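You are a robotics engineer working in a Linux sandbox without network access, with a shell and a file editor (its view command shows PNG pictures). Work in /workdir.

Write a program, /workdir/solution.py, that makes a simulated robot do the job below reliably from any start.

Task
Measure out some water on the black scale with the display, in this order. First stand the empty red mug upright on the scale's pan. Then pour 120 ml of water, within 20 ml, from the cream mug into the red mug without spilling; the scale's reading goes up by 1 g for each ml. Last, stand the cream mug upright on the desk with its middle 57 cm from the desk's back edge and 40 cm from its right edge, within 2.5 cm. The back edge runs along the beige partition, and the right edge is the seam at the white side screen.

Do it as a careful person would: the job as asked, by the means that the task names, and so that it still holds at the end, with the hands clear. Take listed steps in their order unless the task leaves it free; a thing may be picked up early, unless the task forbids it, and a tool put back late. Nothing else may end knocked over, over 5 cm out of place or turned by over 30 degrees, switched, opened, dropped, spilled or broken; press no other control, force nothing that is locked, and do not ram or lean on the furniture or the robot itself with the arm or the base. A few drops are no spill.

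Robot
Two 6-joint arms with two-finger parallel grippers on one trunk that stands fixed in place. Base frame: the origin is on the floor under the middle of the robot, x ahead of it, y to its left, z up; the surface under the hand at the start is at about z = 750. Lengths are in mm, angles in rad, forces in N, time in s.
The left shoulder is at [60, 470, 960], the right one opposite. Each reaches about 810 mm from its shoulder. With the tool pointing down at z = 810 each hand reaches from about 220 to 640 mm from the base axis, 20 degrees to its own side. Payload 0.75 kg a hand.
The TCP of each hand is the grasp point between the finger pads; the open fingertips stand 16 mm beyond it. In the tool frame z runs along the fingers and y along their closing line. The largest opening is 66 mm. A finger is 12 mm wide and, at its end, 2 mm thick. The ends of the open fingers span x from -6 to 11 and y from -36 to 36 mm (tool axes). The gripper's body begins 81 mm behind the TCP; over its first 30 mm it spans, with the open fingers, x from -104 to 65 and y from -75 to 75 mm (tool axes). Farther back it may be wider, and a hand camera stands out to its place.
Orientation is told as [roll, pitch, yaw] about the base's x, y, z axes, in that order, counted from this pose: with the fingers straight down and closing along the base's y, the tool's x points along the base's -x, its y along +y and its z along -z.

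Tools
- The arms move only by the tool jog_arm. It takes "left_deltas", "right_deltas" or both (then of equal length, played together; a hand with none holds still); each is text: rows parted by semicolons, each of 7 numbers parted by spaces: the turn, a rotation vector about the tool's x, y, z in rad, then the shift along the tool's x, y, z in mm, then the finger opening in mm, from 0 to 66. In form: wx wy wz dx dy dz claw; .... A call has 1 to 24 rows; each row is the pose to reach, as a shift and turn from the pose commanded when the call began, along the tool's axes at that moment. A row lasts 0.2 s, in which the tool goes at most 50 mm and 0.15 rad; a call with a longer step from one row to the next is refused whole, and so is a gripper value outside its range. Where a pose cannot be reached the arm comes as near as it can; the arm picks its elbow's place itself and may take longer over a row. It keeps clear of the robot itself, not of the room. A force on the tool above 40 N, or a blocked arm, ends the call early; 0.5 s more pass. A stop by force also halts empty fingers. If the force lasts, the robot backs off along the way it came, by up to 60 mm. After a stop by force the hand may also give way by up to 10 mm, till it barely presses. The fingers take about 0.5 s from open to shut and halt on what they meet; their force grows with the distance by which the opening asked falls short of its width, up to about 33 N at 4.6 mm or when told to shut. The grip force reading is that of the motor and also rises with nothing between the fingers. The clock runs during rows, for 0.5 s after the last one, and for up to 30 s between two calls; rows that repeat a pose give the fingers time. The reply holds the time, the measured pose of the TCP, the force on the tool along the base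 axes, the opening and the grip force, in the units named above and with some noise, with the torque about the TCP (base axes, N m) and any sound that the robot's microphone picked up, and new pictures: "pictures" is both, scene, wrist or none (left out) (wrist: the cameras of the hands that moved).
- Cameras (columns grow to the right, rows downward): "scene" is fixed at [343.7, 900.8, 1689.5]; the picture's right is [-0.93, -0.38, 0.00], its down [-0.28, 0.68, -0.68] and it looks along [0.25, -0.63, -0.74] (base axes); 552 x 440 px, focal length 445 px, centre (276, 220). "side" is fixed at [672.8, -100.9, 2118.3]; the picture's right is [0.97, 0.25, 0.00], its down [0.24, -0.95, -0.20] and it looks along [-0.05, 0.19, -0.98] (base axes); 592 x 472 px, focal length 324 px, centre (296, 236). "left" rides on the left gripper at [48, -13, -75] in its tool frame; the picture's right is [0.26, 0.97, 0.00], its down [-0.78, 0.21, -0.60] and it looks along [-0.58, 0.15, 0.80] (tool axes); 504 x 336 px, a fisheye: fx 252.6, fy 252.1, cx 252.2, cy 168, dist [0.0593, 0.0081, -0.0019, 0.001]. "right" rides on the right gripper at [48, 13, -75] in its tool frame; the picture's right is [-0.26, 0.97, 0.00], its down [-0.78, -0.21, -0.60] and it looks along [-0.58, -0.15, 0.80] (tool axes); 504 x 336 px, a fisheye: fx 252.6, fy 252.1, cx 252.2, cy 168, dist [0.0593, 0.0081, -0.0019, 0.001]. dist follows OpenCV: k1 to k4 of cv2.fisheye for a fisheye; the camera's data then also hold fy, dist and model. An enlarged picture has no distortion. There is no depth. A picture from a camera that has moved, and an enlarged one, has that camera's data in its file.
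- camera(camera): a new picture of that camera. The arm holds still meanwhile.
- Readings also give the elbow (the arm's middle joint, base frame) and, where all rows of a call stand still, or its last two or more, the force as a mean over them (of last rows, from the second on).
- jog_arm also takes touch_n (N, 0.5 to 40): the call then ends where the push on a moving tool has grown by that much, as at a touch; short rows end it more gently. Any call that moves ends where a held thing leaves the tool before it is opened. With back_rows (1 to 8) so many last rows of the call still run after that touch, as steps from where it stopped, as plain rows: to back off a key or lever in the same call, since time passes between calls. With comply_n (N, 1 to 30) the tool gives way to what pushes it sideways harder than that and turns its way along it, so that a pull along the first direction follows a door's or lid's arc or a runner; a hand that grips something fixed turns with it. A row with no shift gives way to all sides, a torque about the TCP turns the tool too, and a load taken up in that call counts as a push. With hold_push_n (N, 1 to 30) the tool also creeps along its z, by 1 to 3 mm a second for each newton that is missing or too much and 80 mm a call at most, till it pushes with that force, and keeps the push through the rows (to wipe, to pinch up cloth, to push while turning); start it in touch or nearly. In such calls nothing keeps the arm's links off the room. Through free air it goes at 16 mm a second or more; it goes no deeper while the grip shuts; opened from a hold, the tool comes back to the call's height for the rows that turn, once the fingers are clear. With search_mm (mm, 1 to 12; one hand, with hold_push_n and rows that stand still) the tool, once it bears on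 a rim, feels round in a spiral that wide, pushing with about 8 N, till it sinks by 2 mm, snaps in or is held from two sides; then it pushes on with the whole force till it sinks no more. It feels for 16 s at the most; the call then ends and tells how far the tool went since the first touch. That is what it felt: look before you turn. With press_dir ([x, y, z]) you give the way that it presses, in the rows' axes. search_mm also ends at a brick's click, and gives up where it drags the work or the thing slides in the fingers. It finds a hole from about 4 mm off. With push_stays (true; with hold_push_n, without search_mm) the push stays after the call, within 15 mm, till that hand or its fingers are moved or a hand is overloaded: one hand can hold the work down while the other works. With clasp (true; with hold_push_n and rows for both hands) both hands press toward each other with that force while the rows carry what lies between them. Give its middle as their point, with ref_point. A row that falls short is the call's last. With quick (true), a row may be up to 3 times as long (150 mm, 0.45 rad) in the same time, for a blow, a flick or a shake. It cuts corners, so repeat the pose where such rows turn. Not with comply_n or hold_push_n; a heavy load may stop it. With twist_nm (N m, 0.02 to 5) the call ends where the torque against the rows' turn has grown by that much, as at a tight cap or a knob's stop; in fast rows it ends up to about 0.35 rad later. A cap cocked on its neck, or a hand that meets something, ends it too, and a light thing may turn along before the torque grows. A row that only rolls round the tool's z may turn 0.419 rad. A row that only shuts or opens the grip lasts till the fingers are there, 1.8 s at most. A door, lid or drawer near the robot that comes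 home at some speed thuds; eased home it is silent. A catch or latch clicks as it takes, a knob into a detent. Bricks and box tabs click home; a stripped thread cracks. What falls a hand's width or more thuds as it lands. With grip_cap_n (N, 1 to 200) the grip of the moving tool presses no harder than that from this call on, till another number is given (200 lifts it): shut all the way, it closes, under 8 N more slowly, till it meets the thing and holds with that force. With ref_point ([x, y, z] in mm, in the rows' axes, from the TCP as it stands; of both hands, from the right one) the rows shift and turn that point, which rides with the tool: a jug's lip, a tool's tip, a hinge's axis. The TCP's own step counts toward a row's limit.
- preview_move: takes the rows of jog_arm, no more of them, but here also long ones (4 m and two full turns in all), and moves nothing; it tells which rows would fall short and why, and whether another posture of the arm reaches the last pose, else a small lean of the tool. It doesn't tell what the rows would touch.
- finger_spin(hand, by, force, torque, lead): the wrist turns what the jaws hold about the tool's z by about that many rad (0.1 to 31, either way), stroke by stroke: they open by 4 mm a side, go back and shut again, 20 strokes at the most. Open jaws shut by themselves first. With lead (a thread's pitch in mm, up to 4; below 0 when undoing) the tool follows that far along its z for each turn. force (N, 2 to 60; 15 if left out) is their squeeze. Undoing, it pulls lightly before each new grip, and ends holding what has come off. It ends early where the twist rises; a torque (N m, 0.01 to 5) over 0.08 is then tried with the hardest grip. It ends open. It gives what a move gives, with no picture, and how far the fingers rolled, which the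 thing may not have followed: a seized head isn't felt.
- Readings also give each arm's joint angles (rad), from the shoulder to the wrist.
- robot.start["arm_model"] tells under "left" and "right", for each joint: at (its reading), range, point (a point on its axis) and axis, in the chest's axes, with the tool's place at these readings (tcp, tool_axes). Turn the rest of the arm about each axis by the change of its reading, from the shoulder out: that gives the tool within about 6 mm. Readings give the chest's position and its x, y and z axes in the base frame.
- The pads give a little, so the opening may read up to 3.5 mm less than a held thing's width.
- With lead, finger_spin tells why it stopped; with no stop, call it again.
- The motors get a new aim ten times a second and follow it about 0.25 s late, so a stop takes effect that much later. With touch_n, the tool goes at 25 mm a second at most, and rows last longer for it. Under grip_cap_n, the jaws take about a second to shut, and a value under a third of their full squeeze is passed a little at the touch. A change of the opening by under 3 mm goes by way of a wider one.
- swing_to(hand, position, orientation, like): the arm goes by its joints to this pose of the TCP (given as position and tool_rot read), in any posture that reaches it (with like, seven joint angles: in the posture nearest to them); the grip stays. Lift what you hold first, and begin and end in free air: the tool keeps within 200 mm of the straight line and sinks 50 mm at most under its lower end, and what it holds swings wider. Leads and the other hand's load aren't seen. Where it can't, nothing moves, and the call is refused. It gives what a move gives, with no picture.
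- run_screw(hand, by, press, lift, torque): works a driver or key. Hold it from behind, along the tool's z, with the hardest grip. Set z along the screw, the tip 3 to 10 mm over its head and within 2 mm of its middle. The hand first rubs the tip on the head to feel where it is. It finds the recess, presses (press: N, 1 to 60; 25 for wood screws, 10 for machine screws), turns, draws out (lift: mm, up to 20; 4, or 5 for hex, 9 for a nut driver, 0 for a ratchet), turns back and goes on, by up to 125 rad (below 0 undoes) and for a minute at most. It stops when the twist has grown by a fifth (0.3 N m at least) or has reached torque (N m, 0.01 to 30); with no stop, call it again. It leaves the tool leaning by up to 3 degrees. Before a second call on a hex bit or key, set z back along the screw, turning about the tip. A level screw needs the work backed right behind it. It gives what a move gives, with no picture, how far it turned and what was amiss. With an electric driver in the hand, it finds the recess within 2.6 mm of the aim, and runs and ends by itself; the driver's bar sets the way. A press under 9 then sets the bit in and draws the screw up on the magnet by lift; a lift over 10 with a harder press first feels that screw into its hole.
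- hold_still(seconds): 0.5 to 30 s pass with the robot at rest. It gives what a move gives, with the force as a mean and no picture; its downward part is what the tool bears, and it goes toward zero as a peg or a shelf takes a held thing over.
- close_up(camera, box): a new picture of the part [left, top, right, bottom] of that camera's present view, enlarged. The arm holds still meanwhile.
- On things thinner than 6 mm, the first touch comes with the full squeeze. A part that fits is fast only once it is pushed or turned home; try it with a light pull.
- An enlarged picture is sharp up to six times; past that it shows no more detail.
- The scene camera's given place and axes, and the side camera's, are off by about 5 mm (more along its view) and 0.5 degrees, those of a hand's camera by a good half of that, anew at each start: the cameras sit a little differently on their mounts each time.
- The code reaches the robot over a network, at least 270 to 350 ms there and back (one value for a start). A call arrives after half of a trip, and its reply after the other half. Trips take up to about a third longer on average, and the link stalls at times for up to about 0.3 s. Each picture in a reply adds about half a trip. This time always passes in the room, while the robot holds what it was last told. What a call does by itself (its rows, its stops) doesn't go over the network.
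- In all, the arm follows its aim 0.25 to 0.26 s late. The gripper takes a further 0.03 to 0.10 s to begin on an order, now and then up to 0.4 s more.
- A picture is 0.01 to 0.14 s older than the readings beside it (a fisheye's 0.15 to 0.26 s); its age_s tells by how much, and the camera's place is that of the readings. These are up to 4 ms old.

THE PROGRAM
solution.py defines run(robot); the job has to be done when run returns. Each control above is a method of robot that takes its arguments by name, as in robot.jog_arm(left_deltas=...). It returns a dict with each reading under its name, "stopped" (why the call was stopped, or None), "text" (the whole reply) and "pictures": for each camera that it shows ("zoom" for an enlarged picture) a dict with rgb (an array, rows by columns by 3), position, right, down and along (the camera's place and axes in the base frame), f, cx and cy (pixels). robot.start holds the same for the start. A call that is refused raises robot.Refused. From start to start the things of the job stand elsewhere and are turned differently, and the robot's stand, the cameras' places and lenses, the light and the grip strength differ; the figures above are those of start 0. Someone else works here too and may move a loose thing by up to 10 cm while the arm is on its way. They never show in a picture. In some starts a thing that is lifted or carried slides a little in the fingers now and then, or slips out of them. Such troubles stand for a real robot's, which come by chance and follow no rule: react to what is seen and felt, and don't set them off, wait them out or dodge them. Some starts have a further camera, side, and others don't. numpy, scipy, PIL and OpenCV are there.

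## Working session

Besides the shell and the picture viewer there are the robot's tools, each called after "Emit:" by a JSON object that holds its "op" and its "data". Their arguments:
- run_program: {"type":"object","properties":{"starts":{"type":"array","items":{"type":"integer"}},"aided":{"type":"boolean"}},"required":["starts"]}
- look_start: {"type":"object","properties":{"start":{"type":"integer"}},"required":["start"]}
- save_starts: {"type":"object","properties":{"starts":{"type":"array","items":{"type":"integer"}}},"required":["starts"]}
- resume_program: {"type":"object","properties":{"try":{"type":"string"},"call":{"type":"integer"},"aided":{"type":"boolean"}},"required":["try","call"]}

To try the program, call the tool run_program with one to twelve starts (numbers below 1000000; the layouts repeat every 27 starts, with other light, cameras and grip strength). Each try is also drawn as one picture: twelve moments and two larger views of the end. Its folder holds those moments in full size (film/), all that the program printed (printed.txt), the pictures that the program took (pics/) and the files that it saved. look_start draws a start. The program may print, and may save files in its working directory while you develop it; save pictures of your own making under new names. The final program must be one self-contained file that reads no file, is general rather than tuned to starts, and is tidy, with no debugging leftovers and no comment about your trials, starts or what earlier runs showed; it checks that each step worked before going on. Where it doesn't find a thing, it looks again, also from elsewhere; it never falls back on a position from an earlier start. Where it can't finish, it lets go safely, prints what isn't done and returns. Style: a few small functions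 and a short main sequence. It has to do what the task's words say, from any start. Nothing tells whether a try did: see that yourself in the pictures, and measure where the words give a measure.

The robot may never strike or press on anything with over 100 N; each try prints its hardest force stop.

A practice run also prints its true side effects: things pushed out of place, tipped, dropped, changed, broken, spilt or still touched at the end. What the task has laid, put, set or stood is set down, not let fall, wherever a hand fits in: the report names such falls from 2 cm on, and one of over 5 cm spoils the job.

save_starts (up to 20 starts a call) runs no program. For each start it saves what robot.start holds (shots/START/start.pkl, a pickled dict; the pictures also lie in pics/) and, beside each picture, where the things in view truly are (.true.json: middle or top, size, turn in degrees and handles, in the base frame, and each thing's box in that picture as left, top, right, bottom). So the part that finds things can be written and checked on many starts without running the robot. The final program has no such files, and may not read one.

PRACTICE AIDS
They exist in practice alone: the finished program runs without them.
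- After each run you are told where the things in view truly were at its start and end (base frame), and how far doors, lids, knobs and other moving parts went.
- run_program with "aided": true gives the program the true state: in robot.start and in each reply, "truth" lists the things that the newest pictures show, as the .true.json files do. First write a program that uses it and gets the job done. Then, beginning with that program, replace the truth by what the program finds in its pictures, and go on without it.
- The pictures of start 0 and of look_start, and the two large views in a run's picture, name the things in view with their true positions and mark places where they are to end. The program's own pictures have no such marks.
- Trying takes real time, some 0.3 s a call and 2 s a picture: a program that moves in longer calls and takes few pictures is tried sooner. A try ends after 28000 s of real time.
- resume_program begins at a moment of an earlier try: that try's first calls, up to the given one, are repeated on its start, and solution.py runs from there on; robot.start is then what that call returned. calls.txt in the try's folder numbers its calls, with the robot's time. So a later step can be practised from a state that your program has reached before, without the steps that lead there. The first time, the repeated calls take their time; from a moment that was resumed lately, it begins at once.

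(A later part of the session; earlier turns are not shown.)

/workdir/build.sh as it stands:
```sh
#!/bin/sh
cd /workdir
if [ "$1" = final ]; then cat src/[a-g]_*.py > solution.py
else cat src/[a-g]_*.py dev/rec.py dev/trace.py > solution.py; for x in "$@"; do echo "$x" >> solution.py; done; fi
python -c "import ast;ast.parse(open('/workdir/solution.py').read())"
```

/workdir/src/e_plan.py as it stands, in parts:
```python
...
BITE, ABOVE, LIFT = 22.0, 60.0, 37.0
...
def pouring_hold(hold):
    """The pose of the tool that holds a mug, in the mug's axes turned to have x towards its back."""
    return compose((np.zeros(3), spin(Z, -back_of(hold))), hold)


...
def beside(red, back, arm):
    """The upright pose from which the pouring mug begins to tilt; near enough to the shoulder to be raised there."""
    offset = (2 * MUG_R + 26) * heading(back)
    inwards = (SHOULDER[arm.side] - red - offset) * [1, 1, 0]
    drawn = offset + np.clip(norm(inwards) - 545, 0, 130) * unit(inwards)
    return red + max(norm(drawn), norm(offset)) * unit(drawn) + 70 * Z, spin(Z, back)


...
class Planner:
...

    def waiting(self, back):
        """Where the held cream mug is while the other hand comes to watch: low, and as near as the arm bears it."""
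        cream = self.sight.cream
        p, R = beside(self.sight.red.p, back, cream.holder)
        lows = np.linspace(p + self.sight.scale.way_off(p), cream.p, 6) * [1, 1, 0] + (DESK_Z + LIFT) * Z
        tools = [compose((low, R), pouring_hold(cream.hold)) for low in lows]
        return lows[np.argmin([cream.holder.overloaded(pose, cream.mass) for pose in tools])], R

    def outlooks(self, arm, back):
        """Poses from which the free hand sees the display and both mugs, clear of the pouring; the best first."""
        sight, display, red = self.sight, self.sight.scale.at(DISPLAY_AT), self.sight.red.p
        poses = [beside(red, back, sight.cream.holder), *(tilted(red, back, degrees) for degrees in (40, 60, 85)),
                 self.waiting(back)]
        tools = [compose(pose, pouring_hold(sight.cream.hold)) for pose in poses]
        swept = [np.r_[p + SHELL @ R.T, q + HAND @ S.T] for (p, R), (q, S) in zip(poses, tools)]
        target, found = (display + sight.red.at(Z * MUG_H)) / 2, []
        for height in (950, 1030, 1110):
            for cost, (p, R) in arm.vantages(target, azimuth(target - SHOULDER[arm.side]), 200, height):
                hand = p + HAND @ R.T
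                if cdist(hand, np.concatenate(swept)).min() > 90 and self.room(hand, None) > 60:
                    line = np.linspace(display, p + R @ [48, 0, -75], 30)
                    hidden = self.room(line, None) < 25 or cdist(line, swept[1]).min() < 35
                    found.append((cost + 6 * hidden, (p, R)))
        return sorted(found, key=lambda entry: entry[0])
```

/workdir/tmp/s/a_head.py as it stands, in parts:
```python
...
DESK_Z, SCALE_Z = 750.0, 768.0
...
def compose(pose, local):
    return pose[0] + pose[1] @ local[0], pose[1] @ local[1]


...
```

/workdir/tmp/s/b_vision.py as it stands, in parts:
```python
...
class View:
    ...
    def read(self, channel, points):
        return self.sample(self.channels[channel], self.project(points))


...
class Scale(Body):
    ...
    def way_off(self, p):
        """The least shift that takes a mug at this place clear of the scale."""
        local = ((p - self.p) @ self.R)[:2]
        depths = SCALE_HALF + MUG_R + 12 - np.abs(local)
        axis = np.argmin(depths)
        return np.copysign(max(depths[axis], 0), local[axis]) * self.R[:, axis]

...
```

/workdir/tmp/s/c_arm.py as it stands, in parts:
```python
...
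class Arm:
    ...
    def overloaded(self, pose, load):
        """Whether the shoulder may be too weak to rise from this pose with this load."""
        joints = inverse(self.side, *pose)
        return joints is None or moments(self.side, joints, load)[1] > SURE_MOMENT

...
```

```bash
cd /workdir; python - <<'E'
p='src/e_plan.py'; s=open(p).read()
old=s[s.index("    def waiting(self, back):"):s.index("    def outlooks(self")]
new='''    def waiting(self, back):
        """Where the held cream mug is while the other hand comes to watch: low, and as near as the arm bears it."""
        cream, hold = self.sight.cream, pouring_hold(self.sight.cream.hold)
        p, R = beside(self.sight.red.p, back, cream.holder)
        lows = np.linspace(p + self.sight.scale.way_off(p), cream.p, 6) * [1, 1, 0] + (DESK_Z + LIFT) * Z
        return next((low for low in lows if not cream.holder.overloaded(compose((low, R), hold), cream.mass)), p), R

'''
open(p,'w').write(s.replace(old,new))
E
awk 'length>120' src/*.py; ./build.sh; cat src/b_vision.py | sed -n 1,290p
```

```text
# ---------------------------------------------------------------- fitting models to pictures

LIGHT, YELLOW, RED = range(3)
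STEP, RIDGE = 1, 2


class Body:
    """A pose that pictures may correct; spread tells how far off it may be (three shifts, three turns)."""

    def __init__(self, p, R, spread):
        self.place(p, R, spread)

    def place(self, p, R, spread):
        self.p, self.R = np.array(p, float), np.array(R)
        self.guess, self.spread = (self.p, self.R), np.array(spread, float)

    def drift(self):
        return np.r_[self.p - self.guess[0], turn_of(self.R @ self.guess[1].T)]

    def at(self, local):
        return self.p + np.asarray(local) @ self.R.T


class View:
    """A picture as light, yellowness and redness. Its mount is the camera's true place and its turn from its data."""

    def __init__(self, picture, white, mount):
        self.picture, self.mount = picture, mount
        r, g, b = cv2.split(picture['rgb'].astype(np.float32) / np.float32(white))
        self.channels = [cv2.GaussianBlur(c, (0, 0), 0.7) for c in ((r + g + b) / 3, g - b, r - g)]

    def project(self, points):
        pic = self.picture
        q = (points - self.mount.p) @ self.mount.R @ np.array([pic['right'], pic['down'], pic['along']]).T
        if pic.get('model') == 'fisheye':
            off = np.hypot(q[..., 0], q[..., 1]) + 1e-9
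            angle = np.minimum(np.arctan2(off, q[..., 2]), 1.5)
            scale = angle * np.polyval([*pic['dist'][::-1], 1], angle ** 2) / off
        else:
            scale = 1 / np.maximum(q[..., 2], 1e-3)
        return q[..., :2] * scale[..., None] * [pic['f'], pic.get('fy', pic['f'])] + [pic['cx'], pic['cy']]

    def sample(self, image, pixels):
        """Values of an image at these pixels; nan outside it."""
        flat = np.clip(pixels, -9, 9999).reshape(-1, pixels.shape[-2], 2).astype(np.float32)
        parts = [cv2.remap(image, flat[i:i + 30000], None, cv2.INTER_LINEAR, borderValue=np.nan)
                 for i in range(0, len(flat), 30000)]
        return np.concatenate(parts).reshape(pixels.shape[:-1])

    def read(self, channel, points):
        return self.sample(self.channels[channel], self.project(points))


def white_of(picture):
    """The colour of the plain bright surfaces in a whole picture."""
    pixels = picture['rgb'].reshape(-1, 3)[::7].astype(float)
    return np.median(pixels[pixels.min(1) >= np.percentile(pixels.min(1), 70)], axis=0)


def find_edge(view, points, tangents, inner, channel, kind, least, reach):
    """Looks across a model curve for its step or ridge; gives the curve's normals, the hits and which are good."""
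    pixels = view.project(points)
    along = unit(view.project(points + tangents) - pixels)
    normals = along[:, ::-1] * [1, -1]
    normals *= np.sign(np.sum(normals * (pixels - view.project(inner)), -1, keepdims=True))
    per_mm = view.picture['f'] / norm(points - view.mount.p).mean()
    reach = max(reach * per_mm, 2.5)
    width = max(1.0, reach / 12, (0.4 if kind == STEP else 1.0) * per_mm)
    count = int(2 * reach / width) + 8
    offsets = np.arange(-count, count + 1) * width / 2
    profile = view.sample(view.channels[abs(channel)], pixels[:, None] + offsets[:, None] * normals[:, None])
    response = -gaussian_filter1d(profile, 2, order=kind, truncate=3) * (5 if kind == STEP else 12) * np.sign(least)
    response = np.nan_to_num(response)
    favoured = np.minimum(response, 6 * abs(least)) + 0.1 * response
    best = np.argmax((favoured * np.exp(-(offsets / reach) ** 2))[:, 7:-7], axis=1) + 7
    rows = np.arange(len(points))
    for _ in range(3):
        best = np.clip(best + np.sign(response[rows, best + 1] - response[rows, best - 1]).astype(int)
                       * (np.maximum(response[rows, best + 1], response[rows, best - 1]) > response[rows, best]),
                       1, 2 * count - 1)
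    before, peak, after = (response[rows, best + k] for k in (-1, 0, 1))
    shift = offsets[best] + np.clip((before - after) / (before + after - 2 * peak - 1e-9), -1, 1) * width / 4
    good = (peak > abs(least)) & (before > 0) & (after > 0)
    return normals, pixels + shift[:, None] * normals, good, per_mm


def spreads(bodies):
    return np.diag(np.concatenate([body.spread for body in bodies]) ** 2)


def adjust(pairs, bodies, covariance=None):
    """Moves the bodies, things or camera mounts, till the outline of each pair's thing lies on its view's edges.

    Gives the share of each outline that found its edge, and the bodies' covariance after the fit.
    """
    slot = {body: slice(6 * i, 6 * i + 6) for i, body in enumerate(bodies)}
    stiffness = np.linalg.inv(spreads(bodies) if covariance is None else covariance)
    for reach in (14, 10, 7, 5, 3.5, 2.5, 2.5):
        rows, misses, noises, owners = [], [], [], []
        totals = np.zeros(len(pairs))
        for i, (thing, view) in enumerate(pairs):
            for points, tangents, inner, *look in thing.curves(view.mount.p):
                normals, hits, good, per_mm = find_edge(view, points, tangents, inner, *look, reach)
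                totals[i] += len(points)
                points, normals, hits = points[good], normals[good], hits[good]
                pixels = view.project(points)
                slope = np.stack([np.sum((view.project(points + e) - pixels) * normals, -1) for e in (X, Y, Z)], -1)
                row = np.zeros((len(points), len(stiffness)))
                for body, sign in ((thing, 1), (view.mount, -1)):
                    if body in slot:
                        row[:, slot[body]] = sign * np.c_[slope, np.cross(points - body.p, slope)]
                rows.append(row / per_mm)
                misses.append(np.sum((hits - pixels) * normals, -1) / per_mm)
                noises.append(np.full(len(points), 0.6 + 0.5 / per_mm))
                owners.append(np.full(len(points), i))
        rows, misses, noises, owners = map(np.concatenate, (rows, misses, noises, owners))
        pull = stiffness @ np.concatenate([body.drift() for body in bodies])
        change = np.zeros(len(stiffness))
        for slack in (1.0, 0.6, 0.4, 0.25, 0.25):
            rest = misses - rows @ change
            weights = 1 / (1 + (rest / (slack * reach + noises / 2)) ** 2) ** 2 / (2.5 * noises) ** 2
            information = (rows.T * weights) @ rows + stiffness
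            change = np.linalg.solve(information, (rows.T * weights) @ misses - pull)
        for body in bodies:
            body.p, body.R = body.p + change[slot[body]][:3], turn(change[slot[body]][3:]) @ body.R
    close = np.abs(misses - rows @ change) < noises
    return np.bincount(owners[close], minlength=len(pairs)) / totals, np.linalg.inv(information)


def fitted(thing, p, R, view):
    """A copy of a thing, fitted to one picture from this pose on, with the share of its outline that was found."""
    trial = copy.copy(thing)
    trial.place(p, R, thing.spread)
    trial.share = adjust([(trial, view)], [trial])[0][0]
    return trial


def aim(view, things, widest):
    """Turns a camera, whose data may be far off, to where the things' outlines show the most contrast."""
    turns = turn(grid(*[np.linspace(-widest, widest, 15)] * 3).reshape(-1, 3))
    eye, scores = view.mount.p, 0
    for thing in things:
        for points, tangents, inner, channel, kind, least in thing.curves(eye):
            if kind == STEP:
                rays = unit(points - eye)[::2]
                across = unit(np.cross(points - eye, tangents))[::2]
                across *= 0.115 * widest * np.sign(np.sum(across * (points - inner)[::2], -1, keepdims=True))
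                inside, outside = (view.read(channel, eye + 300 * (rays + k * across) @ turns) for k in (-1, 1))
                scores = scores + np.nan_to_num(np.clip((inside - outside) / (2 * least), -1, 1)).sum(1)
    scores = scores - 6 * norm(turn_of(turns)) / widest
    view.mount.R = turns[np.argmax(scores)] @ view.mount.R


def peaks(scores, places, count, apart):
    """Indices of the best scores, no two of them at nearby places."""
    scores, found = scores.copy(), []
    for _ in range(count):
        found.append(int(np.argmax(scores)))
        scores[norm(places - places[found[-1]]) < apart] = -np.inf
    return found


# ---------------------------------------------------------------- the things

STANDING = [80, 80, 0.3, 0.002, 0.002, 0.002]
LYING = [80, 80, 0.3, 0.002, 0.002, 0.5]
HELD = [8, 8, 8, 0.12, 0.12, 0.12]
LOOSE = [2, 2, 2, 0.01, 0.01, 0.01]
EXACT = [0.3, 0.3, 0.3, 0.0003, 0.0003, 0.0003]


class Mug(Body):
    """Its place is the middle of its foot; its z runs up its axis and its x towards the handle."""

    def __init__(self, name, mass):
        super().__init__(Z * DESK_Z, np.eye(3), STANDING)
        self.name, self.is_red, self.mass, self.holder, self.hold = name, 'red' in name, mass, None, None

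    def note_hold(self, arm):
        """Notes the pose of the tool that holds it, in its own axes."""
        p, R = arm.pose()
        self.holder, self.hold = arm, ((p - self.p) @ self.R, self.R.T @ R)

    def stand(self, foot, R):
        self.holder = None
        self.place(foot, R, STANDING)

    def ride(self):
        p, R = self.holder.pose()
        self.place(p - R @ self.hold[1].T @ self.hold[0], R @ self.hold[1].T, HELD)

    def tint(self, view):
        """How much each pixel looks like this mug's glaze, from 0 to 1."""
        light, yellow, red = view.channels
        if self.is_red:
            return np.clip((red - 0.08) / 0.15, 0, 1) * (yellow < 0.3 * red + 0.05)
        return np.clip((yellow - 0.04) / 0.08, 0, 1) * (red < 0.6 * yellow + 0.03) * (light > 0.45)

    def curves(self, eye):
        local = (eye - self.p) @ self.R
        facing, half = azimuth(local), np.arccos(min(MUG_R / norm(local[:2]), 0.99))
        near = facing + np.linspace(-half, half, 22)[1:-1]
        far = facing + np.linspace(half, 2 * np.pi - half, 26)[1:-1]
        glaze = (RED, STEP, 0.08) if self.is_red else (YELLOW, STEP, 0.04)
        middle, top = self.at(Z * MUG_H / 2), self.at(Z * MUG_H)

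        def arc(angles, radius, height):
            return self.at(radius * heading(angles) + height * Z), heading(angles + np.pi / 2) @ self.R.T

        sides = MUG_R * heading(facing + np.array([[half], [-half]])) + np.linspace(10, MUG_H - 6, 12)[:, None] * Z
        found = [(self.at(sides.reshape(-1, 3)), self.R[:, 2], middle, *glaze),
                 (*arc(near if local[2] > 0 else far, MUG_R - 1, 1.0), middle, *glaze)]
        if self.holder and norm(local) < 200 and local[2] < MUG_H + 35:
            found[1] = (*arc(near, WALL_R - 0.7, MUG_H), middle, LIGHT, STEP, 0.08)
        if local[2] < MUG_H + 0.02 * norm(local):
            return found + [(*arc(near, MUG_R - 0.5, MUG_H - 0.5), middle, *glaze)]
        if self.is_red:
            return found + [(*arc(near, WALL_R, MUG_H), top, RED, STEP, -0.08),
                            (*arc(far, WALL_R - 0.8, MUG_H - 0.5), top, LIGHT, RIDGE, 0.04)]
        return found + [(*arc(np.r_[near, far], WALL_R, MUG_H - 0.5), top, LIGHT, RIDGE, 0.03),
                        (*arc(far[::2], MUG_R - 0.5, MUG_H - 0.5), middle, *glaze)]

    def slips(self):
        """The mug's pose, and the ones that it would have if it had swung or slid in the fingers."""
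        pinch, axis = self.at(self.hold[0]), self.R @ self.hold[1][:, 1]
        return [(pinch + R @ (self.p - slide * self.R[:, 2] - pinch), R @ self.R)
                for R in turn(np.outer([0, -11, 11], axis) * DEG) for slide in (0, 11, 24)]

    def candidates(self, view, feet):
        """The few of these places at which an upright mug best explains the picture's colours."""
        towards = view.mount.p - feet
        facing = azimuth(towards)[:, None]
        half = np.arccos(np.minimum(MUG_R / norm(towards[:, :2]), 0.99))[:, None]
        spots = [(a, 0) for a in (-0.7, -0.35, 0, 0.35, 0.7)] + [(a, h) for a in (-1, 1) for h in (0.2, 0.5, 0.8)]
        spots += [(a, 1) for a in ((-0.6, -0.3, 0, 0.3, 0.6) if self.is_red else (-1.7, -1.35, 1.35, 1.7, 2))]
        angles, heights = np.array(spots).T
        outwards = heading(facing + half * angles)
        rim = feet[:, None] + MUG_R * outwards + heights[:, None] * MUG_H * Z
        across = outwards + np.outer((heights == 1) * 1.0 - (heights == 0), Z)
        if self.is_red:
            across[:, heights == 1] -= 2 * outwards[:, heights == 1]
        tint = self.tint(view).astype(np.float32)
        inside, outside = (view.sample(tint, view.project(rim + k * across)) for k in (-5, 5))
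        scores = np.nan_to_num(inside - outside).mean(1)
        return [(foot, self.R) for foot in feet[peaks(scores, feet, 3, 30)]]

    def find_handle(self, views):
        """Turns the mug about its axis to where the pictures show its handle; a hidden one stays where it was."""
        angles = np.arange(72) * 5 * DEG
        bow = np.array([(50, 84), (58, 83), (66, 77), (71, 66), (70, 54), (64, 41), (55, 30), (48, 24)])
        points = self.at(heading(angles)[:, None] * bow[:, :1] + bow[:, 1:] * Z)
        body = self.at((heading(angles)[:, None] * (MUG_R + 2) + np.outer([0, MUG_H], Z)).reshape(-1, 3))
        scores = 0.15 * np.exp(-(wrap(angles) / 0.3) ** 2)
        for view in views:
            telling = np.ones(view.channels[0].shape, np.uint8)
            hull = cv2.convexHull(np.clip(view.project(body), -5000, 5000).round().astype(np.int32))
            cv2.fillConvexPoly(telling, hull, 0)
            tint = self.tint(view)
            evidence = np.where(tint > 0, 1.5 * tint - 0.5, -0.5 * (view.channels[LIGHT] > 0.5)) * telling
            scores += np.nan_to_num(view.sample(evidence.astype(np.float32), view.project(points))).mean(1)
        self.place(self.p, self.R @ spin(Z, angles[np.argmax(gaussian_filter1d(scores, 1, mode='wrap'))]), self.spread)


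def rectangle(half, margin, count):
    """Points on a rectangle's sides, short of its corners, with their tangents and outward directions."""
    spread = np.linspace(-1, 1, count)[:, None]
    sides = [(sign * half[i] * out + spread * (half[1 - i] - margin) * along, along, sign * out)
             for i, (out, along) in enumerate(((X, Y), (Y, X))) for sign in (-1, 1)]
    return [np.concatenate([np.broadcast_to(side[k], (count, 3)) for side in sides]) for k in range(3)]


GLYPHS = """
....+++.... ....+++.... ...++++.... ...++++.... ......+++.. ..+++++++.. ....+++.... .+++++++++. ...++++.... ...++++....
..+#####+.. ...+###+... ..+#####+.. .++#####+.. .....+###+. .########+. ..++####+.. +#########. .++#####+.. ..+#####+..
.+###+###+. .+#####+... .+#######+. .+#######+. ....+####+. .###++++++. ..#######+. +#########. .+##++###+. .+###+###+.
.+##...##+. .+#++##+... .##+...###. +##+..+##+. ....+####.. .##+....... .+##+..##+. ......+##+. +##+...###. +##+..+##+.
.##+...+##. .++.+##+... .+++...+##. .++....##+. ...+#++##.. .##+....... .##+....... ......+##.. +##+...###. +##+...+##.
+##+...+##. ....+##+... .......###. ......+##+. ..+##++##.. .##+++++... +##+.++.... .....+##+.. .##+..+##+. +##+...+##+
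+##+...+##+ ....+##+... ......+##+. ....++##+.. ..+#+.+##.. .########.. +##++###+.. .....+#+... .+###+##+.. +##+...+##+
+##+...+##+ ....+##+... .....+##+.. ...+###+... .+#+..+##.. +###++###+. +####+###+. ....+##+... ..+#####+.. .###+++###+
+##+...+##+ ....+##+... ...++##+... ....++###+. +##+..+##.. .+++...###. +##+...+##. ....+#+.... .+##+.+##+. .+########+
.##+...+##. ....+##+... ..+###+.... .......###. +##++++##++ .......+##+ +##+...+##+ ...+##+.... +##+...+##. ...+++++##+
.##+...+##. ....+##+... ..###+..... .++....+##. +########## .......+##+ .##+...+##+ ...+##..... +##+...+##+ .......+##.
.+##...##+. ....+##+... .+##+...... +##+...+##. ++++++###++ +##+...+##. .+##...+##. ...##+..... +##+...+##+ .+#+..+##+.
.+###+###+. .++++##+++. +####+++++. .###+++##+. ......+##.. .###+++##+. .+##+++##+. ...##+..... .###+++##+. .+##++###+.
..+#####+.. .#########+ +#########+ .+######+.. ......+##.. .+######+.. ..+#####+.. ..+##+..... .+######+.. ..######+..
....+++.... .+++++++++. .+++++++++. ...+++++... .......++.. ...+++++... ....++++... ...+++..... ...+++++... ...++++....
""".split()
```

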